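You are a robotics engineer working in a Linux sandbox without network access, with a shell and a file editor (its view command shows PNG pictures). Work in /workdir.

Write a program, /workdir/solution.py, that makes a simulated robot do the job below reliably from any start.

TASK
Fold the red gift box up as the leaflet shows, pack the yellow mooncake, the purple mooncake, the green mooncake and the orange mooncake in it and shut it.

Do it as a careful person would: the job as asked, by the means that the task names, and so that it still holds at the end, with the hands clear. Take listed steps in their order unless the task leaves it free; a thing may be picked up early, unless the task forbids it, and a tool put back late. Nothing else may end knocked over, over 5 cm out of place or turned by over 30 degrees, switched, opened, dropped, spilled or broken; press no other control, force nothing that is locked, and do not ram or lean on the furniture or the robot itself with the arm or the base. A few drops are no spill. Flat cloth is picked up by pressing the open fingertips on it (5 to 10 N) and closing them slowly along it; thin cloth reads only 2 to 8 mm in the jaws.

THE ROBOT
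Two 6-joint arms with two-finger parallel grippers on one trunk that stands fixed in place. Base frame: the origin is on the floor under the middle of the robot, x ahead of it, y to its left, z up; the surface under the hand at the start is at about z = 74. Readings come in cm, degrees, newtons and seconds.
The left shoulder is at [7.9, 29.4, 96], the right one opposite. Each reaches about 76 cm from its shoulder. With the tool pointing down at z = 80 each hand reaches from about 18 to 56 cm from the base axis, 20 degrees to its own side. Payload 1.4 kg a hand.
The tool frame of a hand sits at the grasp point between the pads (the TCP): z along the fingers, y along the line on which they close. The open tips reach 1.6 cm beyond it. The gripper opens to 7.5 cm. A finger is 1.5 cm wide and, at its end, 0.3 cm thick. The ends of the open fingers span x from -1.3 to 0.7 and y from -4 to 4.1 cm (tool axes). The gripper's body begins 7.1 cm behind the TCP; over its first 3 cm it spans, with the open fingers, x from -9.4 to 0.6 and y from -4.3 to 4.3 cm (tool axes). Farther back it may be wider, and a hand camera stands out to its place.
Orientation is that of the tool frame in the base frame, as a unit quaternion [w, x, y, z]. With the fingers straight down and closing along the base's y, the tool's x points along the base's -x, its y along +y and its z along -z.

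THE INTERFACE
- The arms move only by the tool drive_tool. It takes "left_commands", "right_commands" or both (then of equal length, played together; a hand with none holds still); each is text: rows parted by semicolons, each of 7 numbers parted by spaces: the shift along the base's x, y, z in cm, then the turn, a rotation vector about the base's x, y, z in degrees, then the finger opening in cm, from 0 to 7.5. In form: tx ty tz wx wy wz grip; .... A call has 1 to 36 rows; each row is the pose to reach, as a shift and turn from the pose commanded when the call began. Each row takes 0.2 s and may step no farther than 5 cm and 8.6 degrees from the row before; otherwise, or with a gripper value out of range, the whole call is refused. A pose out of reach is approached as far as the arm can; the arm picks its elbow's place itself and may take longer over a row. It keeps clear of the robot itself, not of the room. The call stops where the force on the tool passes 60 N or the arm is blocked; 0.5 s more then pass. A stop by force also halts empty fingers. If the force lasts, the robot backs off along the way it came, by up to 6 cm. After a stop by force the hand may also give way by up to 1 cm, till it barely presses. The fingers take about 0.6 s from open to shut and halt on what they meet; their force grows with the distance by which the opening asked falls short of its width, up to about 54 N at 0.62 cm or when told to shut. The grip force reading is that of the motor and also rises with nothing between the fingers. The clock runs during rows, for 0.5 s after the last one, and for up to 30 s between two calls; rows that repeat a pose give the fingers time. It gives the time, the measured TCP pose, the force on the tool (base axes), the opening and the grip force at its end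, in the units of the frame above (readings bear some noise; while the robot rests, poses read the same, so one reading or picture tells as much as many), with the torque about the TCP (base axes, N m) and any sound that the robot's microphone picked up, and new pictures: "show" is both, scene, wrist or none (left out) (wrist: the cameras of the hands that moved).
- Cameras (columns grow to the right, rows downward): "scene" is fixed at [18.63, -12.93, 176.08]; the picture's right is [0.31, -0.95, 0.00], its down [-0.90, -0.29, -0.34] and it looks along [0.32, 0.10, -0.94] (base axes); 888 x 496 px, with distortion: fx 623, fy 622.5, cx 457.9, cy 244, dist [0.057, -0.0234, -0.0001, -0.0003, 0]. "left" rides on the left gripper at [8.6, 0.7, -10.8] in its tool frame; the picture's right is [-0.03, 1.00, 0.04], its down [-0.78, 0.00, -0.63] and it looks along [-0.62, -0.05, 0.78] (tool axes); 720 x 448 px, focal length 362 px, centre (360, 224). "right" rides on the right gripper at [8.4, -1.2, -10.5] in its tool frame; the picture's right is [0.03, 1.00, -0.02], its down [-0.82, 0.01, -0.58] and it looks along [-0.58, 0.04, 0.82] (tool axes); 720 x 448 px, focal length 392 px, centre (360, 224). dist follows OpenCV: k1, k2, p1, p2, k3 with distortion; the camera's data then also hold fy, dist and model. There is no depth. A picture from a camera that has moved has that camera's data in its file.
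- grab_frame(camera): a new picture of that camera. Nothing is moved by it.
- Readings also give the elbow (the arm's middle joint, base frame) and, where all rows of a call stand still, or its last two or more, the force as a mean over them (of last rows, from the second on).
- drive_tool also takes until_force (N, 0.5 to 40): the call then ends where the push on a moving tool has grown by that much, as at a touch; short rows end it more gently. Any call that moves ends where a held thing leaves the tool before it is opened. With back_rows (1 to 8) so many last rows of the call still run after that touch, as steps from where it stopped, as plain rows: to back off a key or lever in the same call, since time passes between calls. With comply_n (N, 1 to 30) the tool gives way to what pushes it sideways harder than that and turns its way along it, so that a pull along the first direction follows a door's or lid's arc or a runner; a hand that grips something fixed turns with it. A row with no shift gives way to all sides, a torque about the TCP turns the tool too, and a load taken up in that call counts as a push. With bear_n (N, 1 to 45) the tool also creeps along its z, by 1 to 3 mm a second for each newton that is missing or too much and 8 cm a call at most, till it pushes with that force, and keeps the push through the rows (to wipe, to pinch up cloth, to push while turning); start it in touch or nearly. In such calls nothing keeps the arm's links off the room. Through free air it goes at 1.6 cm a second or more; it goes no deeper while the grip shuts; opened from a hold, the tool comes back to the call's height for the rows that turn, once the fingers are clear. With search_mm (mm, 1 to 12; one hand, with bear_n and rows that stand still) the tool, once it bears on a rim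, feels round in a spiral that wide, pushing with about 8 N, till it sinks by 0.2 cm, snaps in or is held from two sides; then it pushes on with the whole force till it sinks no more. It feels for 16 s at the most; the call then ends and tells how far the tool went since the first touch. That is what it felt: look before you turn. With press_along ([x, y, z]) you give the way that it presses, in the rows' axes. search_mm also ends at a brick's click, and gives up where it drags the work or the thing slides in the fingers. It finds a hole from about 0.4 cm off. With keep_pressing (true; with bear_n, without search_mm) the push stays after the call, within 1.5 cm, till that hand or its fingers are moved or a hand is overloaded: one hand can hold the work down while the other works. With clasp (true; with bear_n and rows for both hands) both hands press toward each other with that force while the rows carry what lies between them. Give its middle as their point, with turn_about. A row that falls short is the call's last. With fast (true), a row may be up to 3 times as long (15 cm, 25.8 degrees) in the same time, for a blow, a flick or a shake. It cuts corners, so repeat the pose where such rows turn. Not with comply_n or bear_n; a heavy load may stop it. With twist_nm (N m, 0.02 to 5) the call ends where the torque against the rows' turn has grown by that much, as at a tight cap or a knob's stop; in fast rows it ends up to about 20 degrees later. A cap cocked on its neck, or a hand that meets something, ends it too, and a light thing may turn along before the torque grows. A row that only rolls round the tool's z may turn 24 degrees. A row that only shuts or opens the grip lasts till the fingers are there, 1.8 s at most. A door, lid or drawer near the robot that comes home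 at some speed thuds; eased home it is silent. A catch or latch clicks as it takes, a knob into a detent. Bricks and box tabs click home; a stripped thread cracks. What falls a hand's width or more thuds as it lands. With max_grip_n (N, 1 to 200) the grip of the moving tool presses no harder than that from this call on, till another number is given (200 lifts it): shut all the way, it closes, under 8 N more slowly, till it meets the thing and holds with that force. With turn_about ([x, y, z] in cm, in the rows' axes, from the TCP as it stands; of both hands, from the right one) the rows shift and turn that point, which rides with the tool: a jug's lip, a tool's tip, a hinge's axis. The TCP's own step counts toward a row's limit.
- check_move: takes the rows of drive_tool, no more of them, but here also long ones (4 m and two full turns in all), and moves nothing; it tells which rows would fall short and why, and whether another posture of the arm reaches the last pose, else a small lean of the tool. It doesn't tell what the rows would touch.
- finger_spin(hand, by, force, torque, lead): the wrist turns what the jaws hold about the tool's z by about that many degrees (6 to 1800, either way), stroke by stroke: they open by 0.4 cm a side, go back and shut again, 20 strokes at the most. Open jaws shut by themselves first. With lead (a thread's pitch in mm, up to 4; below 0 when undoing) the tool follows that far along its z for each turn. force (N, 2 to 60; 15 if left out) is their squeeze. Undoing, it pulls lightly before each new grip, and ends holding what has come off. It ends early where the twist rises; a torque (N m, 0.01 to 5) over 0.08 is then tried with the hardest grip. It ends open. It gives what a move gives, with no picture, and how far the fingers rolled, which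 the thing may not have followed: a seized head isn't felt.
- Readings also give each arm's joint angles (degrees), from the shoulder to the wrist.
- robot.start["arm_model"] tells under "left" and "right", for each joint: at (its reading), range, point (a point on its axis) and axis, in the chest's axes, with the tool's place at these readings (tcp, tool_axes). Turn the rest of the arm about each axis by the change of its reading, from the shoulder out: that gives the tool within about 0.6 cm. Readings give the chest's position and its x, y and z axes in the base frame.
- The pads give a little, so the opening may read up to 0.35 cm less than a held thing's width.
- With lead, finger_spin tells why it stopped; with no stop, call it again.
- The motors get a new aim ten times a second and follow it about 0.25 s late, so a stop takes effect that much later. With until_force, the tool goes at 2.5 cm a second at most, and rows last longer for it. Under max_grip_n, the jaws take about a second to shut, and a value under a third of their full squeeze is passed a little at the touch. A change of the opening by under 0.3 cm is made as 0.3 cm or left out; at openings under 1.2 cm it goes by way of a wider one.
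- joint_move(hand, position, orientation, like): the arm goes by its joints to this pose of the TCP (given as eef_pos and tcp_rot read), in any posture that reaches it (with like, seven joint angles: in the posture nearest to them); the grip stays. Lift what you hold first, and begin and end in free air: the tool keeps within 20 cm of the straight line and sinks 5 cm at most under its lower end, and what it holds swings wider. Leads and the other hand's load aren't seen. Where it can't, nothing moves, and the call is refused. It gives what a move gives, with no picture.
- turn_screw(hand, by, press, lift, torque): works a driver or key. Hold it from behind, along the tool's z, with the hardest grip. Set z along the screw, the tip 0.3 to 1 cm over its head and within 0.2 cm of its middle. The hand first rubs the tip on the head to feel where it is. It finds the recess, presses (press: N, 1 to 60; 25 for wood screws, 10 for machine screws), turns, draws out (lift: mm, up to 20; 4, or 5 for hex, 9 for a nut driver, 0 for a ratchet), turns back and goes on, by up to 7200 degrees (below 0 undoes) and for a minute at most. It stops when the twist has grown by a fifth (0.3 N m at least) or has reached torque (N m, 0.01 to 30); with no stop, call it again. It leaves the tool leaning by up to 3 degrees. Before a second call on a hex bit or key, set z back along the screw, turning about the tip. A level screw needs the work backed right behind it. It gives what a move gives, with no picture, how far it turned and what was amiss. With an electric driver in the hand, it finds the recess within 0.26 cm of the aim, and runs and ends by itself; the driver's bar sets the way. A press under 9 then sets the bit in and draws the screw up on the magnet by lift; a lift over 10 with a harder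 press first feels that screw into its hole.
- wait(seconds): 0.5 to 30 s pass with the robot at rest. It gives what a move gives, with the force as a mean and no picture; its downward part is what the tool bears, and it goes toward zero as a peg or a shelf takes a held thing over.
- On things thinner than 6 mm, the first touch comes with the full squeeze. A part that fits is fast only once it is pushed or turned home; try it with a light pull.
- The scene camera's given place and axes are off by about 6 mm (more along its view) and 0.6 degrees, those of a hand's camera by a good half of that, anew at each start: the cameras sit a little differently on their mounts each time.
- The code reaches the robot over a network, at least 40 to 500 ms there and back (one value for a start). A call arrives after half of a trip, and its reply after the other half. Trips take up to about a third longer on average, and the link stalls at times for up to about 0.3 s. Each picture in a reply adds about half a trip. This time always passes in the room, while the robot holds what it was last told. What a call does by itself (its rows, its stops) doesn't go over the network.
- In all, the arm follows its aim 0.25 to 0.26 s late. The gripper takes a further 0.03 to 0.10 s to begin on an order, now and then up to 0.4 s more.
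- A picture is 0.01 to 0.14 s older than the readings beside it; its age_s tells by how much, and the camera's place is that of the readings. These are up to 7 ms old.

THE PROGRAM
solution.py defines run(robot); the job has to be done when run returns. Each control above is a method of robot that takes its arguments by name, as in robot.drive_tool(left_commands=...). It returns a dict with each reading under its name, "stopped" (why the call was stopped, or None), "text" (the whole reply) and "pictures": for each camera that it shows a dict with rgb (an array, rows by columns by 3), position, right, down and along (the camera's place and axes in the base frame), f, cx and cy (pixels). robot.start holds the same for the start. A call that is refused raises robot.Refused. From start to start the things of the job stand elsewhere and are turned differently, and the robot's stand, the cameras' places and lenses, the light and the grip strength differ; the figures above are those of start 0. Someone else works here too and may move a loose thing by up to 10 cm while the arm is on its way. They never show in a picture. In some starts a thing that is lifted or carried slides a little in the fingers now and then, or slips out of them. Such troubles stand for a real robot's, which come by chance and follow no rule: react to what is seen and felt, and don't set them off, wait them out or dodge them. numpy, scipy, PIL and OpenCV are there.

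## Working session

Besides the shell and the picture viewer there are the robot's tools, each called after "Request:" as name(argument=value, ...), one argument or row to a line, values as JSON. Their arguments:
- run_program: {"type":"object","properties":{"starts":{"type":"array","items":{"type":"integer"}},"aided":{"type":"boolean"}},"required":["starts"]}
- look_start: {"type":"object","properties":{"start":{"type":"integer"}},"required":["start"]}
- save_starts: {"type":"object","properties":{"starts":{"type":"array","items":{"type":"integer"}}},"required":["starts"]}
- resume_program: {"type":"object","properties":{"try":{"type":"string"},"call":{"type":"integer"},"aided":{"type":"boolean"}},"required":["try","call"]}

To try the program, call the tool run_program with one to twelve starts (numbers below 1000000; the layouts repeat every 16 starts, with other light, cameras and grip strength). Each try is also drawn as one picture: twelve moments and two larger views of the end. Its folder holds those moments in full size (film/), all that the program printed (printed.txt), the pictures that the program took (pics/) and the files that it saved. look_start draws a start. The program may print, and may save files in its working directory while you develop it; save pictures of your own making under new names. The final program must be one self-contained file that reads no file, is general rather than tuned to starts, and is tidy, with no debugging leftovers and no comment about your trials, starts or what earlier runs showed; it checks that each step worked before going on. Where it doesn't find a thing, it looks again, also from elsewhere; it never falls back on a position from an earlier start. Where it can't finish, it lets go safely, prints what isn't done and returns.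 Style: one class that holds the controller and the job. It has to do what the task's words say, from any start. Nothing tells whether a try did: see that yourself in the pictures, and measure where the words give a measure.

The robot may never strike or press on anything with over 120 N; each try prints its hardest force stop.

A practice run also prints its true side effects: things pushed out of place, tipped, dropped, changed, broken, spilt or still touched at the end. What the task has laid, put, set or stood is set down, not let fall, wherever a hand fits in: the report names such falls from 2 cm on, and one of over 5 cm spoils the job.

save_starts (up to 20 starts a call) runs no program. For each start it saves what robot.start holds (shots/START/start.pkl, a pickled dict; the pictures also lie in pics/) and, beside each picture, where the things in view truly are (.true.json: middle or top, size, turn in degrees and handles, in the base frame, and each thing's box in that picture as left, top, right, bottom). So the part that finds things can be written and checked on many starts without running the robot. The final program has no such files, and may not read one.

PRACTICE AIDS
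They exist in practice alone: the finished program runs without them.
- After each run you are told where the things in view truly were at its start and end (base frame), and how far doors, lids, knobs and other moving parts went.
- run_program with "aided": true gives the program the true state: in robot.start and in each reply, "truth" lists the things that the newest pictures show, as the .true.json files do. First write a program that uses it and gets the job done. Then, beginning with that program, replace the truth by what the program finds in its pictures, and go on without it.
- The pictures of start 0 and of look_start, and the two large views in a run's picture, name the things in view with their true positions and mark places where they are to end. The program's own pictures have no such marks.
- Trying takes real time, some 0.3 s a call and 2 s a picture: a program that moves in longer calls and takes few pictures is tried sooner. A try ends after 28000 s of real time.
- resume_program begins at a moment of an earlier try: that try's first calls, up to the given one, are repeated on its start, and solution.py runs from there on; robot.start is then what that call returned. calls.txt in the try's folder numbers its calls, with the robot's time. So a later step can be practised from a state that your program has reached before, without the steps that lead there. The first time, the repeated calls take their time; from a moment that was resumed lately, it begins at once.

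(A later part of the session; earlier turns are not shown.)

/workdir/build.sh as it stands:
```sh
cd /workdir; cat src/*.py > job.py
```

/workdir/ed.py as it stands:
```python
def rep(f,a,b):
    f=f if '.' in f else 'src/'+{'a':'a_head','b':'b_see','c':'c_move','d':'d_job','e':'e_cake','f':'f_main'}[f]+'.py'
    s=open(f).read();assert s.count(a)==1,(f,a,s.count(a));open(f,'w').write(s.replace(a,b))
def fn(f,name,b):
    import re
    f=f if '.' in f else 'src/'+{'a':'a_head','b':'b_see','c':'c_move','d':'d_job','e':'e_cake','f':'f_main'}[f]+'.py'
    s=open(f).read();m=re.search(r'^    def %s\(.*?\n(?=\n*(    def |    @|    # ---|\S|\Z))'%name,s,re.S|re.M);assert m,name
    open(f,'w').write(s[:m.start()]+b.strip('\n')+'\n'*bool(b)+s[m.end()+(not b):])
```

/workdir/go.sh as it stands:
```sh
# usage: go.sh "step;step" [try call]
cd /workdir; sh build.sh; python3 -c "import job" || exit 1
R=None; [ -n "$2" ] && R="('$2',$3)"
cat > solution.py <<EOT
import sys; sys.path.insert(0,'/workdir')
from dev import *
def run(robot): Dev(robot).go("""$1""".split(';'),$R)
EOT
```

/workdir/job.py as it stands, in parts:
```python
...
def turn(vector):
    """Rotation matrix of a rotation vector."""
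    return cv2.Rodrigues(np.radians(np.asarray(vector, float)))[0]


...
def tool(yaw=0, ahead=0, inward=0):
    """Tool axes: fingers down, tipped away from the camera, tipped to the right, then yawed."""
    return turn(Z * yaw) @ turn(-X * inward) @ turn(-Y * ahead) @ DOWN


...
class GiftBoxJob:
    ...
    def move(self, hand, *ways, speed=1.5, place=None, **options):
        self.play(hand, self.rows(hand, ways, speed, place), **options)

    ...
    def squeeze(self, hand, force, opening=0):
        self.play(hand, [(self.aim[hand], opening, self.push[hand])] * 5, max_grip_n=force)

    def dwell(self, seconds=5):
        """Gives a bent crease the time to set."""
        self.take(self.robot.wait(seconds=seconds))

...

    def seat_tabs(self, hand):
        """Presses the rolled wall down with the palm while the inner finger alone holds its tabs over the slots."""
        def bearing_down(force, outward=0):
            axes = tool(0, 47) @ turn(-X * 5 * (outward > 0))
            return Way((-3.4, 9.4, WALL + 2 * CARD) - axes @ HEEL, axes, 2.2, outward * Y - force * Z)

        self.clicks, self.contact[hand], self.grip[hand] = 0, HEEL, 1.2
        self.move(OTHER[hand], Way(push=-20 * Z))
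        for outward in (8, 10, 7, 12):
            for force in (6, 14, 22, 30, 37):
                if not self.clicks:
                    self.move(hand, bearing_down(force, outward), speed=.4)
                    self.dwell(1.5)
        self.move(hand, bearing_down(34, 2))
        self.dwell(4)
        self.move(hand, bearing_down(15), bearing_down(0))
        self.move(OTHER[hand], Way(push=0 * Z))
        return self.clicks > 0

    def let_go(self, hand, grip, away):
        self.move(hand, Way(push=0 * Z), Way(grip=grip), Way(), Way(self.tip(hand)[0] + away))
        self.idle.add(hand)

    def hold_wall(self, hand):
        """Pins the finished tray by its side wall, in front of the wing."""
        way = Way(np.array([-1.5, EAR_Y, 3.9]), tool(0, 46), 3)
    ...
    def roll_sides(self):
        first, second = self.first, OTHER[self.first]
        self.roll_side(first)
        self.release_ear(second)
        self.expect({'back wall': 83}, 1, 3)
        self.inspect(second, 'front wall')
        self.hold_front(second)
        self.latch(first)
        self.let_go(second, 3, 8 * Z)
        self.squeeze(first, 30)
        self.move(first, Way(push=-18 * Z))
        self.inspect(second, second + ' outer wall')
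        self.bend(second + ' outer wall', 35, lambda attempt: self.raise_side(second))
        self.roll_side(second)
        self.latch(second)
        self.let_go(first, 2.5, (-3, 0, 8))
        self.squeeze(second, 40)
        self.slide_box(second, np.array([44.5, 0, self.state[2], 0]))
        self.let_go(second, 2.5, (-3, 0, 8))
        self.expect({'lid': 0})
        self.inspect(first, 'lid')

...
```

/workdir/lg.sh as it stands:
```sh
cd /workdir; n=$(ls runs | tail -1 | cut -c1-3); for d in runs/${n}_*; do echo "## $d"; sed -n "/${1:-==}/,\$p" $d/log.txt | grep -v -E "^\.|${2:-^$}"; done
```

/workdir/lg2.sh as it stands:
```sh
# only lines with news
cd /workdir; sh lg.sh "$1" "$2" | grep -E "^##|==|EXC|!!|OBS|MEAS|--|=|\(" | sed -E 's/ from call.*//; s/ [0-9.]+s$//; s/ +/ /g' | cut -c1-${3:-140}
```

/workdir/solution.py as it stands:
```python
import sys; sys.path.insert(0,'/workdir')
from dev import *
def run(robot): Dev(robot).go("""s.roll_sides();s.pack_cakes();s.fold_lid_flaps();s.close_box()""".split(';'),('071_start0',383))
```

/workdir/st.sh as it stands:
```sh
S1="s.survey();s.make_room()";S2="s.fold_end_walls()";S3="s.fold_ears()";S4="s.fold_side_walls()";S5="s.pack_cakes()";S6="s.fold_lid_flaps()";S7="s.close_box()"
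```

```bash
cd /workdir && cat runs/088_start0/log.txt | cut -c1-170 | grep -v '^\.' | sed -n 1,140p
```

```text
== s.roll_sides() from call 383 t 662.4
 385 roll_side l 0.1,20.1,6.5 e -0.4,-0.3,-0.3 w5.9   
 386 settle l 0.7,20.5,6.9 e 0.2,0.0,0.2 w5.9   
 387 settle l 0.8,20.6,7.0 e 0.3,0.1,0.2 w5.9   
 388 settle l 0.8,20.6,7.0 e 0.3,0.2,0.2 w5.9   
 389 settle l 0.6,20.5,6.9 e 0.1,0.0,0.1 w5.9   
 390 roll_side l 2.0,9.5,9.2 e 1.0,0.2,0.6 w5.9   liw=32 lwt=6 low=90 lbe=91
 391 roll_side l 2.8,8.3,8.3 e 1.1,0.2,0.9 w5.9   liw=45 lwt=12
 392 roll_side l 3.6,7.7,7.4 e 1.3,-0.0,1.4 w5.9   liw=60
 393 roll_side l 3.1,7.7,4.7 e 0.3,0.1,-0.1 w5.4   liw=98
 394 lower_ear r 2.9,9.6,3.4 e -0.1,0.0,0.0 w0.2   liw=102
 395 lower_ear r 2.2,9.6,2.6 e -0.3,0.0,-0.0 w0.2   liw=107 lwt=10 low=88 llw=-3
 396 roll_side l 2.8,8.0,3.2 e 0.0,-0.0,-0.2 w4.5   bw=92 liw=123
 397 roll_side l 2.7,8.5,2.1 e -0.1,-0.0,-0.4 w3.0   liw=140 lwt=12 low=90
 398 roll_side l 2.7,8.8,1.9 e -0.1,-0.2,-0.2 w2.5   liw=135 lwt=24
 399 squeeze l 2.7,8.8,1.9 e -0.1,-0.3,-0.3 w2.4   lwt=28
 400 squeeze l 2.8,9.4,1.9 e 0.0,0.3,-0.3 w1.1   liw=127 lwt=49
 401 release_e r 2.8,9.4,3.2 e 0.3,-0.1,0.6 w2.0   liw=122 lwt=57
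 402 release_e r 0.4,9.7,9.0 e -0.1,0.2,-0.1 w2.0   
 403 travel r -10.9,6.8,17.5 e 0.4,-0.2,0.3 w7.5   lid=-2 llw=0
 405 OBS rs 0.85 -0.2,-0.3,-0.2,0.4 fw=92 bw=88 lfe=88? lbe=87?(90) llw=23?(0) low=90 lwt=57? liw=122? rfe=87 rbe=86 riw=21 0.7s
 407 hold_fron r -6.5,3.9,2.2 e 0.2,-0.1,0.0 w2.9   
 408 settle r -6.5,4.0,2.2 e 0.2,-0.0,0.1 w2.9   
 409 settle r -6.6,4.0,2.2 e 0.0,-0.0,0.0 w2.9   
 410 hold_fron r -6.5,3.8,1.3 e 0.0,-0.2,-0.0 w1.5   llw=2
 411 squeeze r -6.4,3.8,1.3 e 0.1,-0.2,-0.0 w0.3   box(46.0 2.3 74.5 -12 t3) liw=120 lwt=59
 412 hold_fron r -6.5,3.8,1.2 e -0.0,-0.2,0.8 w0.3   
 413 seat_tabs r -6.8,4.3,0.7 e -0.4,0.3,0.3 w0.3   
 414 seat_tabs l 3.4,10.0,1.7 e 0.0,-0.1,0.3 w2.2   box(46.0 2.3 74.2 -12 t0) bw=84 fw=84 lwt=57 llw=7
  W 1.3,7.9,-6.0 w2.21 90.4 58.8 Y9.032 z0.257 89.9 0 
 416 seat_tabs l 3.3,10.1,1.5 e -0.1,-0.1,0.1 w2.2   liw=114 lwt=66
  W 1.3,7.9,-14.0 w2.18 89.8 71.4 Y9.070 z0.124 89.6 0 
   !! {'heard': 'click, click'}
 418 seat_tabs l 2.7,10.2,0.8 e -0.6,0.0,-0.7 w2.2   liw=100 lwt=80
  W 1.3,7.9,-22.0 w2.18 89.6 80.9 Y9.142 z0.015 89.5 0 2
 420 seat_tabs l 2.5,9.9,0.2 e -0.8,-0.3,-1.2 w2.2   bw=86 liw=91 lwt=90
  W 0.3,2.0,-34.0 w2.21 89.6 93.1 Y9.156 z-0.133 89.5 0 2
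 422 seat_tabs l 3.6,9.0,1.7 e 0.2,-0.4,0.3 w2.2   liw=87 lwt=92
 423 seat_tabs r -6.5,3.8,1.1 e -0.1,-0.2,0.7 w0.2   
 424 let_go r -6.5,3.2,9.5 e 0.0,-0.6,0.3 w3.0   fw=88
 425 squeeze l 3.7,9.2,1.7 e 0.3,-0.2,0.3 w0.9   
 426 roll_side l 3.3,9.1,1.2 e -0.1,-0.3,-0.2 w0.9   
 429 OBS rs 0.85 -0.1,-0.6,-0.2,0.3 fw=87 bw=86 lfe=90 lbe=90 llw=7 low=90 lwt=87(92) liw=93(88) rfe=86 rbe=83 riw=22 0.2s
-- fold the right outer wall 429
 431 raise_sid r -1.2,21.9,1.6 e -0.2,-0.1,0.0 w4.1   
 432 settle r -0.9,21.8,1.8 e 0.1,-0.1,0.1 w4.1   
 433 settle r -0.7,21.9,1.7 e 0.3,-0.1,0.1 w4.1   
 434 settle r -0.9,21.9,1.6 e 0.1,-0.0,-0.0 w4.1   
 435 settle r -1.1,22.0,1.5 e -0.1,0.0,-0.1 w4.1   
 437 raise_sid r -1.0,5.3,12.1 e 0.0,0.1,-0.1 w4.1   rwt=8 riw=36
 439 raise_sid r -1.2,15.9,9.8 e -0.2,0.0,-0.1 w4.1   row=46 rwt=1 riw=23
 440 raise_sid r -0.6,17.7,14.4 e 0.6,-0.2,0.6 w4.1   
 443 OBS rls 0.83 -0.1,-0.7,-0.3,0.5 fw=87 bw=85 lfe=90 lbe=90 llw=7 low=90 lwt=87(92) liw=93(88) rfe=87 rbe=86 row=45 rwt=9?(1) riw=16?(23) 0.5s
 445 roll_side r 0.5,20.0,7.0 e 0.0,-0.2,0.0 w6.0   
 446 settle r 0.8,20.3,7.1 e 0.3,0.0,0.2 w6.0   
 447 settle r 0.7,20.2,7.3 e 0.2,-0.0,0.4 w6.0   
 448 settle r 0.4,20.2,7.0 e -0.1,-0.0,0.1 w6.0   
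 449 roll_side r 1.6,9.2,9.2 e 0.5,-0.1,0.6 w6.0   rbe=90 row=90 rwt=7 riw=33
 450 roll_side r 2.7,7.6,8.6 e 1.0,-0.4,1.2 w6.0   rwt=12 riw=45
 451 roll_side r 3.6,7.3,7.7 e 1.4,-0.4,1.6 w6.0   riw=56
 452 roll_side r 3.2,7.5,5.0 e 0.4,-0.1,0.1 w5.5   rfe=90 riw=94
 453 roll_side r 2.8,8.1,3.0 e 0.0,0.1,-0.4 w4.3   row=87 rwt=10 riw=127
 454 roll_side r 2.8,8.3,2.4 e -0.0,-0.2,-0.2 w3.3   row=90 riw=139
 455 roll_side r 2.7,8.6,2.1 e -0.1,-0.4,-0.1 w2.3   rwt=28 riw=133
 456 squeeze r 2.8,8.9,2.1 e -0.0,-0.2,-0.0 w1.9   rwt=36 riw=130
 457 squeeze r 2.8,9.4,2.0 e -0.0,0.3,-0.1 w0.9   rwt=57 riw=122
 458 seat_tabs l 2.7,10.0,1.4 e -0.1,-0.2,-0.3 w0.9   
 459 seat_tabs r 2.9,10.3,1.6 e -0.4,0.2,0.2 w2.3   rwt=53
  W -1.6,-7.8,-6.0 w2.26 90.4 53.8 Y8.764 z0.313 90.0 0 
 461 seat_tabs r 2.8,10.6,1.4 e -0.5,0.4,-0.0 w2.3   rwt=57 riw=120
  W -1.6,-7.8,-14.0 w2.24 90.2 59.1 Y8.875 z0.257 89.8 0 
 463 seat_tabs r 2.7,10.8,1.1 e -0.7,0.6,-0.3 w2.2   rwt=70 riw=108
  W -1.6,-7.8,-22.0 w2.24 89.8 69.7 Y8.887 z0.145 89.6 0 
 465 seat_tabs r 2.5,10.9,0.6 e -0.8,0.8,-0.8 w2.3   
  W -1.6,-7.8,-30.0 w2.26 89.8 69.7 Y8.887 z0.145 89.6 0 
 467 seat_tabs r 2.5,11.1,0.5 e -0.9,0.9,-0.9 w2.3   
  W -1.6,-7.8,-37.0 w2.26 89.8 69.8 Y8.887 z0.144 89.6 0 
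 469 seat_tabs r 3.1,10.6,1.5 e -0.3,0.4,0.1 w2.3   
  W -2.0,-9.8,-6.0 w2.26 89.8 69.6 Y8.910 z0.145 89.6 0 
 471 seat_tabs r 2.9,10.9,1.3 e -0.5,0.7,-0.1 w2.3   
  W -2.0,-9.8,-14.0 w2.26 89.8 69.6 Y8.910 z0.145 89.6 0 
 473 seat_tabs r 2.8,10.9,1.1 e -0.6,0.8,-0.3 w2.3   
  W -2.0,-9.8,-22.0 w2.26 89.8 69.7 Y8.921 z0.144 89.6 0 
 475 seat_tabs r 2.6,11.1,0.6 e -0.8,1.0,-0.8 w2.3   
  W -2.0,-9.8,-30.0 w2.26 89.8 69.7 Y8.921 z0.144 89.6 0 
 477 seat_tabs r 2.5,11.1,0.6 e -0.8,1.0,-0.9 w2.3   
  W -2.0,-9.8,-37.0 w2.26 89.8 69.8 Y8.931 z0.143 89.6 0 
 479 seat_tabs r 3.1,10.5,1.6 e -0.3,0.3,0.1 w2.3   
  W -1.4,-6.9,-6.0 w2.26 89.8 69.5 Y8.933 z0.146 89.6 0 
 481 seat_tabs r 2.9,10.7,1.4 e -0.4,0.5,-0.0 w2.3   
  W -1.4,-6.9,-14.0 w2.26 89.8 69.5 Y8.933 z0.146 89.6 0 
 483 seat_tabs r 2.8,10.8,1.1 e -0.6,0.7,-0.3 w2.3   
  W -1.4,-6.9,-22.0 w2.29 89.8 69.6 Y8.943 z0.145 89.6 0 
 485 seat_tabs r 2.6,11.1,0.7 e -0.8,0.9,-0.8 w2.3   
  W -1.4,-6.9,-30.0 w2.29 89.8 69.7 Y8.943 z0.144 89.6 0 
 487 seat_tabs r 2.5,11.2,0.5 e -0.8,1.0,-0.9 w2.3   
  W -1.4,-6.9,-37.0 w2.29 89.8 69.7 Y8.943 z0.144 89.6 0 
 489 seat_tabs r 3.1,10.8,1.5 e -0.3,0.7,0.1 w2.3   
  W -2.4,-11.8,-6.0 w2.26 89.8 69.5 Y8.955 z0.146 89.6 0 
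 491 seat_tabs r 2.9,11.0,1.3 e -0.5,0.9,-0.1 w2.3   
  W -2.4,-11.8,-14.0 w2.26 89.8 69.5 Y8.966 z0.146 89.6 0 
 493 seat_tabs r 2.8,11.1,1.2 e -0.5,0.9,-0.3 w2.3   
  W -2.4,-11.8,-22.0 w2.26 89.8 69.5 Y8.977 z0.146 89.6 0 
 495 seat_tabs r 2.6,11.3,0.7 e -0.7,1.2,-0.8 w2.3   
  W -2.4,-11.8,-30.0 w2.26 89.8 69.5 Y8.977 z0.146 89.6 0 
   !! {'stopped': 'stopped in row 3 (right hand): the arm was blocked; the commanded pose is now the measured one', 'stops so far': 1}
 497 seat_tabs r 3.1,10.3,1.8 e 0.0,0.0,0.0 w2.3   
EXC Unfinished('the right hand was stopped: stopped in row 3 (right hand): the arm was blocked; the commanded pose is now the measured one') [('roll_sides', 1616), ('latc
```

View /workdir/runs/087_start0/film.png

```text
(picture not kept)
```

```bash
cd /workdir && cat t17.py; for c in 400 414 416 418; do python3 t17.py 088 $c left; done; for c in 457 459 461 463 469 489; do python3 t17.py 088 $c right; done; grep -n -E " W |seat_tabs|squeeze" runs/087_start0/log.txt | cut -c1-150 | head -50
```

```text
from job import *
import sys
np.set_printoptions(suppress=True,linewidth=220,precision=1)
for l in open(sys.argv[1]+'/joints.txt'):
    w=l.split()
    if int(w[0])<int(sys.argv[2]) or w[2]!=sys.argv[3]: continue
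    h=w[2];v=np.array(w[3:],float);aim,mot,drag,push=v[:6],v[6:12],v[12:18],v[18:]
    J=jacobian(h,aim);fr=np.array([.3,.3+.024*np.linalg.norm(J[:2,0]),.9,1.05,.85,1])
    cmd=aim+fr*drag+np.degrees(J.T@np.r_[push+.6*Z,np.cross(links(h,aim)[3][1]@HEEL,push)]/100/STIFFNESS);c2=np.clip(cmd,LOWEST-2,HIGHEST+2)
    tau=np.radians(c2-mot)*STIFFNESS*100;W=np.linalg.solve(jacobian(h,mot).T,tau);ax=links(h,mot)[3][1]
    print(w[0],'mot',mot,'err',c2-mot,'F',W[:3],'M',W[3:],'ahead %.0f'%np.degrees(np.arccos(-ax[2,2])))
17: 399 squeeze l 2.6,8.9,2.0 e -0.2,-0.2,-0.2 w2.4   liw=134 lwt=27
18: 400 squeeze l 2.6,9.4,1.9 e -0.2,0.3,-0.3 w1.1   liw=128 lwt=48
28: 411 squeeze r -6.4,3.8,1.4 e 0.1,-0.2,0.0 w0.3   box(46.1 2.1 74.6 -12 t4) liw=120 lwt=59
30: 413 seat_tabs r -6.9,4.3,0.6 e -0.5,0.3,0.1 w0.3   fw=90
31: 414 seat_tabs l 3.4,10.1,1.7 e 0.1,-0.1,0.3 w2.2   box(46.1 2.2 74.2 -12 t0) bw=86 fw=85 llw=7
32:  W 1.3,7.9,-6.0 w2.18 90.4 60.7 Y9.143 z0.238 89.9 0 
33: 416 seat_tabs l 3.2,10.0,1.3 e -0.1,-0.1,-0.1 w2.2   liw=102 lwt=78
35:  W 1.3,7.9,-14.0 w2.18 89.6 80.5 Y9.154 z0.020 89.5 0 2
36: 418 seat_tabs l 3.6,9.0,1.8 e 0.3,-0.4,0.4 w2.2   liw=100 lwt=80
37: 419 seat_tabs r -6.5,3.8,1.2 e -0.1,-0.2,0.8 w0.2   
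39: 421 squeeze l 3.7,9.1,1.8 e 0.3,-0.3,0.4 w0.9   
64: 449 squeeze r 2.5,9.2,2.0 e -0.3,0.2,-0.1 w1.5   rwt=46
65: 450 squeeze r 2.5,9.4,1.9 e -0.3,0.4,-0.2 w0.9   rwt=57 riw=122
66: 451 seat_tabs l 3.0,9.9,2.0 e 0.3,-0.3,0.4 w0.9   
67: 452 seat_tabs r 2.6,10.8,1.5 e -0.8,0.6,0.1 w2.2   
68:  W -1.6,-7.8,-6.0 w2.26 90.4 60.4 Y9.145 z0.241 90.0 0 
70: 454 seat_tabs r 2.4,11.1,1.1 e -1.0,0.9,-0.4 w2.3   rwt=80 riw=100
71:  W -1.6,-7.8,-14.0 w2.29 89.7 80.5 Y9.143 z0.019 89.6 0 2
72: 456 seat_tabs r 2.9,9.7,1.6 e -0.5,0.3,0.2 w2.2   
73: 457 seat_tabs l 7.2,9.3,5.1 e 4.5,-1.0,3.4 w0.9   box(50.2 1.1 76.1 -13 t8)
95: 479 squeeze l -14.5,39.2,0.7 e 0.1,0.2,-0.1 w5.2   
96: 480 squeeze l -14.5,39.2,0.7 e 0.1,0.2,-0.1 w5.2   
128: 514 squeeze r 14.8,32.7,0.5 e -0.2,0.2,-0.1 w5.2   
129: 515 squeeze r 14.8,32.7,0.5 e -0.2,0.2,-0.1 w5.2   
158: 545 squeeze l -25.7,43.1,0.6 e 0.1,0.2,-0.1 w5.2   
159: 546 squeeze l -25.7,43.1,0.6 e 0.1,0.2,-0.1 w5.2   
187: 575 squeeze r 9.2,44.4,0.5 e -0.1,0.1,-0.1 w5.2   pur(45.4 -43.1 75.2 -110 t0)
188: 576 squeeze r 9.2,44.4,0.5 e -0.1,0.1,-0.1 w5.2   
216: 605 squeeze r -1.5,9.5,3.9 e 0.0,0.0,-0.0 w0.9   
227: 616 squeeze l 6.4,6.1,21.1 e -0.4,-0.1,-0.1 w0.7   LIM3 box(51.0 1.1 74.2 -17 t0) yel(49.6 5.1 75.5 -108 t0) pur(48.0 -1.3 75.5 -107 t0) gre(54.7
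239: 629 squeeze l 5.8,11.2,10.3 e -0.6,-0.3,-0.7 w0.2   LIM3 box(51.2 1.1 74.2 -19 t0) yel(49.9 5.1 75.5 -109 t0) gre(55.0 3.4 75.5 71 t0) lid=1 llw=
249: 640 squeeze l 6.5,6.7,10.8 e 0.3,1.1,-0.4 w0.7   LIM3 box(51.4 0.8 74.5 -20 t2) pur(48.2 -1.5 75.7 -110 t2) ora(53.2 -3.2 75.7 -20 t2) lid=4 llw=
262: 656 squeeze l -1.6,9.6,3.8 e -0.1,0.1,-0.1 w0.9   liw=103
273: 666 squeeze r 6.1,11.5,10.9 e -0.3,-0.1,-0.1 w0.2   
283: 677 squeeze r 5.6,5.5,11.2 e -0.4,-0.2,-0.1 w0.7   rlw=172 lid=-0Traceback (most recent call last):
  File "/workdir/t17.py", line 4, in <module>
    for l in open(sys.argv[1]+'/joints.txt'):
             ~~~~^^^^^^^^^^^^^^^^^^^^^^^^^^^
FileNotFoundError: [Errno 2] No such file or directory: '088/joints.txt'
Traceback (most recent call last):
  File "/workdir/t17.py", line 4, in <module>
    for l in open(sys.argv[1]+'/joints.txt'):
             ~~~~^^^^^^^^^^^^^^^^^^^^^^^^^^^
FileNotFoundError: [Errno 2] No such file or directory: '088/joints.txt'
Traceback (most recent call last):
  File "/workdir/t17.py", line 4, in <module>
    for l in open(sys.argv[1]+'/joints.txt'):
             ~~~~^^^^^^^^^^^^^^^^^^^^^^^^^^^
FileNotFoundError: [Errno 2] No such file or directory: '088/joints.txt'
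Traceback (most recent call last):
  File "/workdir/t17.py", line 4, in <module>
    for l in open(sys.argv[1]+'/joints.txt'):
             ~~~~^^^^^^^^^^^^^^^^^^^^^^^^^^^
FileNotFoundError: [Errno 2] No such file or directory: '088/joints.txt'
Traceback (most recent call last):
  File "/workdir/t17.py", line 4, in <module>
    for l in open(sys.argv[1]+'/joints.txt'):
             ~~~~^^^^^^^^^^^^^^^^^^^^^^^^^^^
FileNotFoundError: [Errno 2] No such file or directory: '088/joints.txt'
Traceback (most recent call last):
  File "/workdir/t17.py", line 4, in <module>
    for l in open(sys.argv[1]+'/joints.txt'):
             ~~~~^^^^^^^^^^^^^^^^^^^^^^^^^^^
FileNotFoundError: [Errno 2] No such file or directory: '088/joints.txt'
Traceback (most recent call last):
  File "/workdir/t17.py", line 4, in <module>
    for l in open(sys.argv[1]+'/joints.txt'):
             ~~~~^^^^^^^^^^^^^^^^^^^^^^^^^^^
FileNotFoundError: [Errno 2] No such file or directory: '088/joints.txt'
Traceback (most recent call last):
  File "/workdir/t17.py", line 4, in <module>
    for l in open(sys.argv[1]+'/joints.txt'):
             ~~~~^^^^^^^^^^^^^^^^^^^^^^^^^^^
FileNotFoundError: [Errno 2] No such file or directory: '088/joints.txt'
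Traceback (most recent call last):
  File "/workdir/t17.py", line 4, in <module>
    for l in open(sys.argv[1]+'/joints.txt'):
             ~~~~^^^^^^^^^^^^^^^^^^^^^^^^^^^
FileNotFoundError: [Errno 2] No such file or directory: '088/joints.txt'
Traceback (most recent call last):
  File "/workdir/t17.py", line 4, in <module>
    for l in open(sys.argv[1]+'/joints.txt'):
             ~~~~^^^^^^^^^^^^^^^^^^^^^^^^^^^
FileNotFoundError: [Errno 2] No such file or directory: '088/joints.txt'
```

```bash
cd /workdir && sed -i 's/@HEEL,push)\]/@HEEL,push*Z)]/' t17.py; python3 t17.py runs/088_start0 400 left | head -5| cut -c1-200; python3 t17.py runs/088_start0 457 right | head -8 | cut -c1-200;  python3 t17.py runs/087_start0 450 right | head -3 | cut -c1-200; diff <(sed -n '/def seat_tabs/,/return self.clicks/p' runs/087_start0/job_used.py) <(sed -n '/def seat_tabs/,/return self.clicks/p' runs/088_start0/job_used.py)
```

```text
400 mot [ -27.9   37.6   26.1 -107.1   15.3   10.2] err [-0.2  1.6  0.2  1.  -0.3 -0.5] F [ 3.8 -2.5 -6.1] M [41.8 10.8 14.1] ahead 46
414 mot [ -28.8   38.4   28.1 -112.    21.    11.4] err [ 2.7  3.7  2.1  5.2  8.  -0.8] F [  4.    6.3 -13.6] M [  11.  -119.5   28.1] ahead 49
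416 mot [ -29.    38.7   28.1 -111.9   21.6   11.8] err [ 2.9  5.7  3.4  8.9  6.6 -0.9] F [  3.5   7.7 -20.4] M [ -11.7 -169.3   -0.4] ahead 49
418 mot [ -29.2   39.4   28.5 -111.9   22.    12.1] err [ 3.1  7.3  4.4 12.7  5.4 -1. ] F [  4.    8.5 -25.5] M [ -16.5 -162.4   -9.8] ahead 48
420 mot [ -29.4   40.1   28.5 -112.2   21.5   12.5] err [ 1.3  9.8  5.8 16.4 -1.3  0.5] F [  0.8   4.4 -34.4] M [ -37.7 -235.5  -26.7] ahead 48
457 mot [ 38.   38.9  20.8 -92.3 -32.6 -40.3] err [ 0.1  1.7 -0.1  0.9  0.3  0.9] F [ 5.4  4.8 -6.1] M [-105.4   62.   -57.9] ahead 45
459 mot [ 38.7  40.8  18.8 -89.1 -37.5 -42.2] err [-2.2  4.1  2.3  7.9 -5.9  1. ] F [  4.6  -3.  -12.5] M [-110.6   -4.9  -89.6] ahead 46
461 mot [ 38.9  41.2  18.6 -88.6 -38.3 -42.4] err [-2.4  6.   3.8  9.9 -4.   1.1] F [  2.9  -5.9 -19.2] M [-68.9 -84.6 -33.2] ahead 47
463 mot [ 39.   41.6  18.7 -88.5 -38.6 -42.5] err [-2.5  7.9  5.1 12.4 -2.5  1.1] F [  2.4  -6.8 -25.6] M [ -72.  -120.9  -22.4] ahead 46
465 mot [ 39.   42.3  18.7 -88.5 -38.6 -42.6] err [-2.5  9.5  6.4 15.  -1.3  1.1] F [  0.2  -8.8 -30.8] M [ -55.6 -179.5    6.6] ahead 46
467 mot [ 39.   42.4  18.8 -88.4 -38.8 -42.7] err [-2.5 11.5  7.4 17.2 -0.   1.2] F [  0.2  -8.7 -37.4] M [ -79.8 -209.1    2.7] ahead 46
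469 mot [ 38.9  41.4  18.2 -88.4 -39.1 -42.8] err [-3.   3.7  3.4  9.1 -6.   2.1] F [  0.1 -11.  -10.7] M [ 14.9 -94.9  41.3] ahead 47
471 mot [ 38.9  41.5  18.6 -88.4 -39.1 -42.8] err [-3.   6.   4.3 11.7 -4.8  2. ] F [  1.8  -9.1 -18.2] M [-43.2 -88.7  -1.5] ahead 47
450 mot [ 37.8  38.9  20.5 -91.5 -32.1 -39.9] err [ 0.   1.8  0.1 -0.2  0.1  1. ] F [ 4.8  3.2 -6.9] M [-74.3  12.4 -23. ] ahead 44
452 mot [ 38.3  40.6  18.7 -87.8 -36.9 -41.5] err [-2.2  4.4  2.3  6.2 -6.3  0.9] F [  4.8  -3.1 -14.2] M [-109.5  -49.3  -70.5] ahead 45
454 mot [ 38.4  41.3  18.4 -87.  -37.5 -41.6] err [-2.3  6.   4.   8.  -4.5  0.9] F [  1.4  -7.2 -20. ] M [ -44.9 -157.7    7.6] ahead 45
7c7
<         self.clicks, self.contact[hand] = 0, HEEL
---
>         self.clicks, self.contact[hand], self.grip[hand] = 0, HEEL, 1.2
13a14,15
>         self.move(hand, bearing_down(34, 2))
>         self.dwell(4)
```

```bash
cd /workdir && python3 - <<'E'
from ed import *
fn('d','seat_tabs','''
    def seat_tabs(self, hand):
        """Presses the rolled wall down with the palm while the inner finger alone holds its tabs over the slots."""
        def bearing_down(force, outward=0, gap=0):
            axes = tool(0, 47) @ turn(-X * .7 * outward)
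            return Way((-3.4, 9.4, WALL + 2 * CARD + gap) - axes @ HEEL, axes, 2.2, outward * Y - force * Z)

        self.clicks, self.contact[hand] = 0, HEEL
        self.move(OTHER[hand], Way(push=-20 * Z))
        for outward in (8, 10, 7, 11, 9):
            self.move(hand, bearing_down(0, outward, .7), Way(), Way(), Way(), speed=.4)
            for force in (6, 14, 22, 30):
                if not self.clicks:
                    self.move(hand, bearing_down(force, outward), speed=.4)
                    self.dwell(1.5)
            if self.clicks:
                self.move(hand, bearing_down(34, 5))
                self.dwell(4)
            self.move(hand, bearing_down(15), bearing_down(0), bearing_down(0, 0, .6))
            self.squeeze(hand, 40)
            if self.clicks:
                break
        self.move(OTHER[hand], Way(push=0 * Z))
        return self.clicks > 0
''')
rep('f','''        self.squeeze(first, 30)
''','')
rep('f','''        self.squeeze(second, 40)
''','')
E
. ./st.sh; sh go.sh "s.roll_sides();$S5;$S6;$S7" 071_start0 383
```

```text
(no output)
```

Request:
resume_program(
  try="071_start0",
  call=383,
  aided=true,
)

```text
start 0: the program ran to its end; ended at 1297 s after 341 calls; force stops 0; side effects: none; picture: runs/089_start0/film.png
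truly, at the start (base frame, cm): red gift box middle [41.1, 4.8, 74.2], turned -88.0 degrees; yellow mooncake middle [48.2, 31.4, 75.2], turned -49.0 degrees; red gift box inside top [41.5, 4.8, 74.3], turned -88.0 degrees; purple mooncake middle [59.1, -26.0, 75.2], turned -62.0 degrees; green mooncake middle [50.6, 41.9, 75.2], turned 158.0 degrees; orange mooncake middle [30.7, -20.9, 75.2], turned 83.0 degrees; red gift box right front ear middle [32.0, -7.8, 74.2], turned to -0.0 degrees (shut 90.0, open 0.0); red gift box front wall middle [31.6, 4.5, 74.2], turned to 0.0 degrees (shut 90.0, open 0.0); red gift box left front ear middle [31.3, 16.9, 74.2], turned to -0.0 degrees (shut 90.0, open 0.0); red gift box left wall top middle [40.6, 21.3, 74.2], turned to 0.0 degrees (shut 90.0, open 0.0); red gift box left outer wall middle [40.7, 17.8, 74.2], turned to 0.0 degrees (shut 90.0, open 0.0); red gift box left inner wall middle [40.5, 24.7, 74.2], turned to 0.0 degrees (shut 90.0, open 0.0); red gift box right outer wall middle [41.5, -8.2, 74.2], turned to 0.0 degrees (shut 90.0, open 0.0); red gift box right wall top middle [41.6, -11.7, 74.2], turned to 0.0 degrees (shut 90.0, open 0.0); red gift box right inner wall middle [41.7, -15.1, 74.2], turned to 0.0 degrees (shut 90.0, open 0.0); red gift box left back ear middle [50.1, 17.4, 74.2], turned to 0.0 degrees (shut 90.0, open 0.0)
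truly, at the end (base frame, cm): red gift box middle [44.8, 0.3, 74.2], turned -89.0 degrees; yellow mooncake middle [42.5, 3.9, 75.5], turned -89.0 degrees; red gift box inside top [45.2, 0.3, 74.3], turned -89.0 degrees; purple mooncake middle [42.8, -3.1, 75.5], turned -89.0 degrees; green mooncake middle [47.8, 3.7, 75.5], turned 91.0 degrees; orange mooncake middle [48.2, -2.9, 75.5], turned 1.0 degrees; red gift box front wall middle [38.4, 0.2, 77.3], turned to 89.5 degrees (shut 90.0, open 0.0); red gift box left wall top middle [44.7, 9.8, 80.5], turned to 89.6 degrees (shut 90.0, open 0.0); red gift box tuck flap middle [49.1, 0.3, 94.4], turned to 60.2 degrees (shut 90.0, open 0.0); red gift box left inner wall middle [44.7, 9.4, 77.4], turned to 89.8 degrees (shut 90.0, open 0.0); red gift box left outer wall middle [44.7, 10.1, 77.4], turned to 89.6 degrees (shut 90.0, open 0.0); red gift box right lid wing middle [49.2, -7.8, 86.9], turned to 103.3 degrees (shut 90.0, open 0.0); red gift box left lid wing middle [49.0, 8.5, 86.9], turned to 103.3 degrees (shut 90.0, open 0.0); red gift box lid middle [51.4, 0.4, 86.7], turned to -1.3 degrees (shut 90.0, open 0.0); red gift box right wall top middle [45.0, -9.3, 80.5], turned to 89.9 degrees (shut 90.0, open 0.0); red gift box back wall middle [51.2, 0.3, 77.4], turned to 89.9 degrees (shut 90.0, open 0.0)
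truly, parts that move: red gift box right front ear turns from 90 (shut) to 0 (open) degrees: -0 at the start, -0 to 90.1 on the way, 89.6 at the end; red gift box front wall turns from 90 (shut) to 0 (open) degrees: 0 at the start, 0 to 92.1 on the way, 89.5 at the end; red gift box left front ear turns from 90 (shut) to 0 (open) degrees: -0 at the start, -0 to 90.1 on the way, 89.6 at the end; red gift box left wall top turns from 90 (shut) to 0 (open) degrees: 0 at the start, 0 to 93.5 on the way, 89.6 at the end; red gift box left outer wall turns from 90 (shut) to 0 (open) degrees: 0 at the start, 0 to 90.6 on the way, 89.6 at the end; red gift box left inner wall turns from 90 (shut) to 0 (open) degrees: 0 at the start, 0 to 140.4 on the way, 89.8 at the end; red gift box right outer wall turns from 90 (shut) to 0 (open) degrees: 0 at the start, 0 to 90.5 on the way, 89.6 at the end; red gift box right wall top turns from 90 (shut) to 0 (open) degrees: 0 at the start, 0 to 93.8 on the way, 89.9 at the end
```

```bash
cd /workdir && sh lg.sh == "settle|roll_side|raise_sid" | grep -E "^##|==|EXC|!!|OBS|MEAS|--|=|\(| W " | sed -E 's/ from call.*//; s/ [0-9.]+s$//; s/ +/ /g' | cut -c1-170 | head -150
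```

```text
## runs/089_start0
 394 lower_ear r 2.9,9.6,3.3 e -0.1,0.1,-0.0 w0.2 liw=103
 395 lower_ear r 2.2,9.6,2.6 e -0.3,0.0,-0.1 w0.2 liw=108 lwt=10 low=88 llw=-3
 399 squeeze l 2.6,8.9,2.0 e -0.2,-0.2,-0.2 w2.2 liw=133 lwt=30
 400 squeeze l 2.6,9.4,1.9 e -0.2,0.3,-0.3 w1.0 liw=126 lwt=51
 401 release_e r 2.7,9.5,3.2 e 0.3,0.0,0.5 w2.0 liw=122 lwt=57
 403 travel r -11.2,6.9,17.5 e 0.2,-0.1,0.3 w7.5 lid=-2 llw=0
 405 OBS rs 0.82 -0.2,-0.3,-0.2,0.4 fw=92 bw=88 lfe=88? lbe=87?(90) llw=23?(0) low=90 lwt=58? liw=122? rfe=87 rbe=87 riw=21
 409 squeeze r -6.3,4.0,1.3 e 0.2,0.0,-0.1 w0.3 box(46.1 2.3 74.5 -12 t3) liw=120 lwt=59 llw=2
 412 seat_tabs l 3.1,10.2,1.7 e -0.3,-0.0,-0.4 w2.3 box(46.1 2.3 74.3 -11 t1) bw=85 fw=85 llw=6
 W 1.3,7.9,-6.0 w2.29 90.4 61.4 Y9.139 z0.231 89.9 0 
 415 seat_tabs l 2.9,10.2,1.3 e -0.4,-0.0,-0.1 w2.3 liw=108 lwt=72
 !! {'heard': 'click, click'}
 W 1.3,7.9,-14.0 w2.26 89.7 80.4 Y9.143 z0.020 89.5 0 2
 417 seat_tabs l 2.2,10.1,0.1 e -1.2,0.2,-1.3 w2.2 liw=89 lwt=91
 W 0.8,4.9,-34.0 w2.16 89.6 93.5 Y9.145 z-0.138 89.5 0 2
 419 seat_tabs l 3.1,9.5,1.9 e -0.3,0.1,-0.1 w2.2 liw=87
 422 let_go r -6.1,3.7,9.5 e 0.3,-0.2,0.3 w3.0 fw=87
 426 OBS rs 0.87 -0.1,-0.6,-0.2,0.4 fw=88 bw=86 lfe=90 lbe=90 llw=7 low=89 lwt=87(92) liw=93(88) rfe=86 rbe=84 riw=23
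-- fold the right outer wall 426
 438 OBS rls 0.81 -0.1,-0.7,-0.3,0.6 fw=88 bw=86 lfe=90 lbe=90 llw=7 low=89 lwt=87(92) liw=93(88) rfe=87 rbe=87 row=46 rwt=8?(1) riw=18?(23)
 450 squeeze r 2.9,9.1,1.9 e 0.1,0.1,-0.2 w1.6 rwt=40 riw=129
 451 squeeze r 2.9,9.5,1.9 e 0.1,0.4,-0.3 w0.9 rwt=58 riw=122
 454 seat_tabs r 3.0,10.7,1.6 e -0.3,0.4,0.1 w2.3 rwt=60 riw=119
 W -1.4,-7.9,-6.0 w2.26 90.4 61.2 Y9.151 z0.233 90.0 0 
 !! {'heard': 'click, click'}
 456 seat_tabs r 2.8,10.9,1.1 e -0.5,0.7,-0.3 w2.2 rwt=81 riw=99
 W -1.4,-7.9,-14.0 w2.24 89.7 81.0 Y9.142 z0.013 89.6 0 2
 458 seat_tabs r 2.5,11.0,0.4 e -0.8,1.1,-1.0 w2.1 rwt=94 riw=86
 W -0.9,-4.9,-34.0 w2.13 89.5 93.8 Y9.111 z-0.141 89.5 0 2
 464 slide_box r 4.4,10.9,2.1 e 0.2,0.0,0.1 w0.9 box(45.1 0.8 74.3 -1 t1)
 465 let_go r 0.6,9.6,10.5 e 0.4,-0.0,0.4 w2.5 rwt=91
 466 travel l 2.1,7.1,25.9 e -0.5,0.2,-0.6 w7.5 LIM34 bw=89
 468 OBS ls 0.85 0.0,-0.6,-0.3,-0.2 fw=88 bw=88 lfe=90 lbe=90 llw=7 low=89 lwt=87 liw=93 rfe=90 rbe=90 row=89 rwt=87(91) riw=93(88)
== s.pack_cakes()
 470 MEAS gre d0.4 0.66 err 0.9,0.3 y-0 sz0.1 h109
 476 MEAS gre d1.0 0.65 err 0.4,0.7 y-1 sz0.3 h89
 482 squeeze l 5.7,42.0,0.8 e 0.2,0.1,0.1 w5.2 gre(50.9 41.8 75.2 157 t0)
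 484 pick l 5.7,41.9,4.9 e 0.2,0.1,0.2 w5.2 gre(50.7 41.8 79.1 157 t1)
 487 OBS rs 0.88 -0.1,-0.2,-0.3,-0.2 fw=89 bw=88 lfe=90 lbe=90 llw=7 low=89 lwt=87(91) liw=93(88) rfe=90 rbe=90 row=89 rwt=87(91) riw=93(88)
 489 travel l 1.7,3.9,8.1 e -0.3,0.5,-0.8 w5.2 gre(46.3 4.8 82.6 90 t2)
 493 put l 2.0,3.5,1.5 e -0.0,0.1,-0.1 w5.2 table:0.2 gre(46.6 4.5 76.0 90 t1)
 495 put l 3.3,3.4,1.2 e 0.1,0.1,0.2 w5.2 table:-0.4 gre(48.0 4.3 75.7 89 t1)
 500 MEAS ora d0.9 0.77 err 0.2,-0.9 y0 sz0.0 h23
 506 MEAS ora d0.9 0.68 err 0.4,-1.2 y1 sz0.2 h21
 !! {'stopped': 'stopped in row 6 (right hand): the held thing left the tool; the commanded pose is now the measured one'}
 514 pick r 10.2,35.2,5.0 e 0.3,-0.1,0.3 w1.9 ora(54.6 -33.6 75.2 -4 t0)
 518 MEAS ora d1.5 0.77 err 0.3,-1.0 y1 sz0.1 h23
 524 MEAS ora d1.0 0.69 err 0.5,-1.2 y0 sz0.2 h22
 531 pick r 9.7,35.3,5.1 e 0.2,-0.0,0.4 w5.2 ora(54.6 -33.9 79.4 -4 t0)
 535 OBS ls 0.87 0.2,-0.7,-0.3,0.6 fw=89 bw=88 lfe=90 lbe=90 llw=7 low=89 lwt=87(91) liw=93(88) rfe=90 rbe=90 row=89 rwt=87(91) riw=93
 537 travel r 1.6,3.9,8.4 e -0.4,0.4,-0.5 w5.2 ora(46.5 -2.9 83.1 0 t2)
 541 put r 1.8,3.5,1.4 e -0.1,-0.0,-0.2 w5.2 table:0.2 ora(46.9 -2.5 76.2 -1 t1)
 545 put r 3.4,3.5,1.1 e 0.3,-0.0,0.1 w5.2 table:-0.4 ora(48.3 -2.3 75.8 0 t1)
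 546 put r 3.5,3.3,1.1 e 0.4,-0.2,0.1 w6.1 table:-0.4 ora(48.3 -2.3 75.5 0 t0) fw=89
 550 MEAS yel d0.4 0.69 err 0.3,0.4 y-0 sz0.1 h44
 554 MEAS yel d0.5 0.71 err 0.3,0.3 y-0 sz0.1 h44
 559 pick l -4.3,49.5,4.9 e 0.2,0.1,0.2 w5.2 yel(40.5 49.6 79.3 -59 t0)
 562 OBS rs 0.87 -0.0,-0.4,-0.3,0.4 fw=89 bw=88 lfe=90 lbe=90 llw=7 low=89 lwt=87(91) liw=93(88) rfe=90 rbe=90 row=89 rwt=87(91) riw=93(88)
 564 travel l -2.9,3.9,8.4 e -0.6,0.2,-0.5 w5.2 yel(41.3 4.8 83.0 -90 t2)
 569 put l -2.2,3.7,1.7 e 0.1,0.1,0.1 w5.2 arm:-0.5 table:0.4 yel(42.0 4.7 76.2 -90 t0)
 571 put l -1.4,3.8,1.0 e -0.0,0.1,0.0 w5.2 arm:-1.4 table:-0.2 yel(42.8 4.7 75.5 -90 t0)
 576 MEAS pur d1.3 0.70 err 0.4,-1.5 y-0 sz0.2 h311
 582 MEAS pur d1.5 0.72 err 0.3,-1.3 y-0 sz0.3 h301
 591 pick r 1.2,44.7,4.7 e -0.1,-0.1,0.0 w5.2 pur(45.2 -43.0 79.2 -110 t1)
 594 OBS ls 0.88 0.1,-0.7,-0.2,0.5 fw=88 bw=88 lfe=90 lbe=90 llw=7 low=89 lwt=87(91) liw=93(88) rfe=90 rbe=90 row=89 rwt=87(91) riw=93
 596 travel r -3.1,3.7,8.5 e -0.6,0.1,-0.3 w5.2 pur(41.1 -2.6 83.4 -91 t1)
 601 put r -2.5,3.5,1.6 e 0.1,-0.1,0.2 w5.2 arm:-0.1 table:0.3 pur(41.7 -2.3 76.5 -91 t1)
 603 put r -1.3,3.5,1.0 e 0.3,-0.1,0.2 w5.2 arm:-1.1 table:-0.3 pur(43.0 -2.3 75.9 -90 t1)
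 604 put r -1.3,3.5,1.0 e 0.3,-0.1,0.2 w6.1 arm:-1.0 table:-0.3 pur(43.0 -2.3 75.5 -90 t0)
== s.fold_lid_flaps()
 610 OBS ls 0.87 0.3,-0.7,-0.2,0.4 fw=89 bw=89 lfe=90 lbe=90 llw=7 low=89 lwt=87(91) liw=93(88) rfe=90 rbe=90 row=89 rwt=87(91) riw=93(88)
 617 squeeze r -1.6,9.7,3.9 e -0.1,0.2,0.0 w0.9 riw=89
 621 OBS ls 0.85 -0.0,-0.5,-0.2,-0.3 fw=89 bw=88 lfe=90 lbe=90 llw=7 low=89 lwt=87 liw=93 rfe=90 rbe=90 row=89 rwt=87(91) riw=93(89)
-- fold the tuck flap 621
 629 twist l 5.0,5.7,18.9 e 0.1,-0.5,0.8 w0.3 LIM46 box(45.4 1.1 74.6 -3 t3) yel(43.2 4.8 76.1 -92 t3) pur(43.2 -2.2 75.8 -92 t3) gre(48.5 4.3 76.1 87 t3) ora(48.5 -2.4 7
 631 twist l 5.4,12.4,20.5 e 0.6,0.2,0.6 w3.0 LIM46 box(45.1 0.9 74.2 -1 t0) yel(42.9 4.7 75.5 -91 t0) pur(43.0 -2.4 75.5 -90 t0) gre(48.2 4.3 75.5 89 t0) ora(48.4 -2.4 7
 634 OBS ls 0.88 0.1,-0.4,-0.2,0.3 fw=89 bw=89 tf=56 lfe=90 lbe=90 llw=7 low=89 lwt=87(91) liw=93(88) rfe=90 rbe=90 row=89 rwt=87(91) riw=93(89)
-- fold the left lid wing 634
 640 twist l 3.7,8.0,10.9 e -0.1,-0.1,-0.1 w0.2 llw=104
 642 twist l -0.8,13.6,11.6 e 0.1,0.2,0.5 w3.0 lid=-1 llw=54
 645 follow l 5.0,9.1,11.3 e -0.6,-0.7,0.1 w5.2 F2.6 llw=88
 646 follow l 5.5,8.6,11.5 e -0.1,-0.1,0.2 w5.2 F1.5 llw=96
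 647 follow l 5.1,7.3,11.3 e -0.4,-0.1,0.0 w4.6 F1.2 llw=115
 648 follow l 5.1,6.5,11.2 e -0.4,0.2,-0.1 w3.0 F1.0 llw=132
 649 fold_wing l 5.9,5.5,11.3 e -0.3,-0.1,0.0 w1.5 llw=161
 650 squeeze l 5.9,5.4,11.3 e -0.2,-0.3,0.1 w0.7 llw=172
 652 fold_wing l 5.7,14.8,11.4 e 0.1,0.1,0.1 w5.0 llw=103
 655 OBS ls 0.85 0.2,-0.6,-0.2,0.2 fw=89 bw=88 tf=55 lfe=90 lbe=90 llw=110(103) low=89 lwt=87(91) liw=93(88) rfe=90 rbe=90 row=89 rwt=87(91) riw=93(89)
 659 OBS rs 0.87 0.1,-0.6,-0.2,-0.1 fw=89 bw=88 tf=57 lfe=90 lbe=90 llw=104 low=89 lwt=87(91) liw=93(88) rfe=90 rbe=90 row=89 rwt=87(90) riw=93(89)
 666 squeeze l -1.5,9.6,3.8 e 0.0,0.1,-0.1 w0.9 box(45.0 0.5 74.2 -1 t0) yel(42.8 4.3 75.5 -91 t0) pur(42.9 -2.8 75.5 -90 t0) gre(48.1 3.9 75.5 89 t0) ora(48.3 -2.8 75.5 
 670 OBS rs 0.84 0.1,-0.6,-0.2,-0.1 fw=89 bw=88 tf=57 lfe=90 lbe=90 llw=103 low=89 lwt=87(91) liw=93(90) rfe=90 rbe=90 row=89 rwt=87 riw=93(89)
-- fold the tuck flap 670
-- fold the right lid wing 670
 678 twist r 3.8,8.1,10.7 e -0.1,0.0,-0.3 w0.2 rlw=104 lid=2
 680 twist r -0.8,13.6,11.2 e 0.0,0.3,0.1 w3.0 rlw=54
 683 follow r 5.0,9.1,11.4 e -0.7,-0.7,0.2 w5.2 F2.6 rlw=88
 684 follow r 5.6,8.7,11.4 e -0.1,-0.0,0.1 w5.2 F1.4 rlw=94
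 685 follow r 5.2,7.4,11.2 e -0.4,-0.1,-0.1 w4.5 F1.2 rlw=115 lid=-1
 686 follow r 5.2,6.4,11.3 e -0.5,0.1,0.1 w3.0 F1.1 rlw=133
 687 fold_wing r 5.9,5.5,11.4 e -0.4,-0.2,0.1 w1.6 rlw=160
 688 squeeze r 6.0,5.4,11.4 e -0.3,-0.2,0.2 w0.7 rlw=172
 690 fold_wing r 5.8,14.8,11.3 e 0.1,0.0,0.1 w5.0 rlw=103
 693 OBS rs 0.86 -0.0,-0.7,-0.2,-0.1 fw=89 bw=88 tf=56 lfe=90 lbe=90 llw=103 low=89 lwt=87(91) liw=93(90) rfe=90 rbe=90 rlw=107(103) row=89 rwt=87 riw=93(90)
== s.close_box()
 697 OBS ls 0.88 0.0,-0.4,-0.2,0.8 fw=89 bw=88 tf=56 lfe=90 lbe=90 llw=104 low=89 lwt=87 liw=93(90) rfe=90 rbe=90 rlw=103 row=89 rwt=87(90) riw=93
 700 shut_lid r -4.4,4.6,13.6 e -0.5,0.1,-0.1 w4.5 tf=65
 704 OBS rls 0.57 -0.1,-0.6,-0.2,0.3 fw=89 bw=90 lid=51(-0) tf=56(65) lfe=90 lbe=90 llw=104? low=89 lwt=87 liw=93(90) rfe=90 rbe=90 rlw=103? row=89 rwt=87(90) riw=93(90)
 719 shut_lid r -8.3,7.3,2.3 e -2.4,2.8,-4.3 w4.5 box(44.8 0.3 74.2 1 t0) yel(42.5 3.9 75.5 -89 t0) pur(42.8 -3.1 75.5 -89 t0) gre(47.8 3.7 75.5 91 t0) ora(48.2 -2.9 75.5
 722 travel r -4.8,6.9,20.7 e -0.0,-0.1,0.1 w7.5 tf=60
 724 OBS rs 0.73 -0.2,-0.5,-0.2,0.1 fw=89 bw=88 tf=116(60) lfe=90 lbe=90 llw=103 low=89 lwt=87 liw=93(90) rfe=90 rbe=90 rlw=108(103) row=89 rwt=87(90) riw=93
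```

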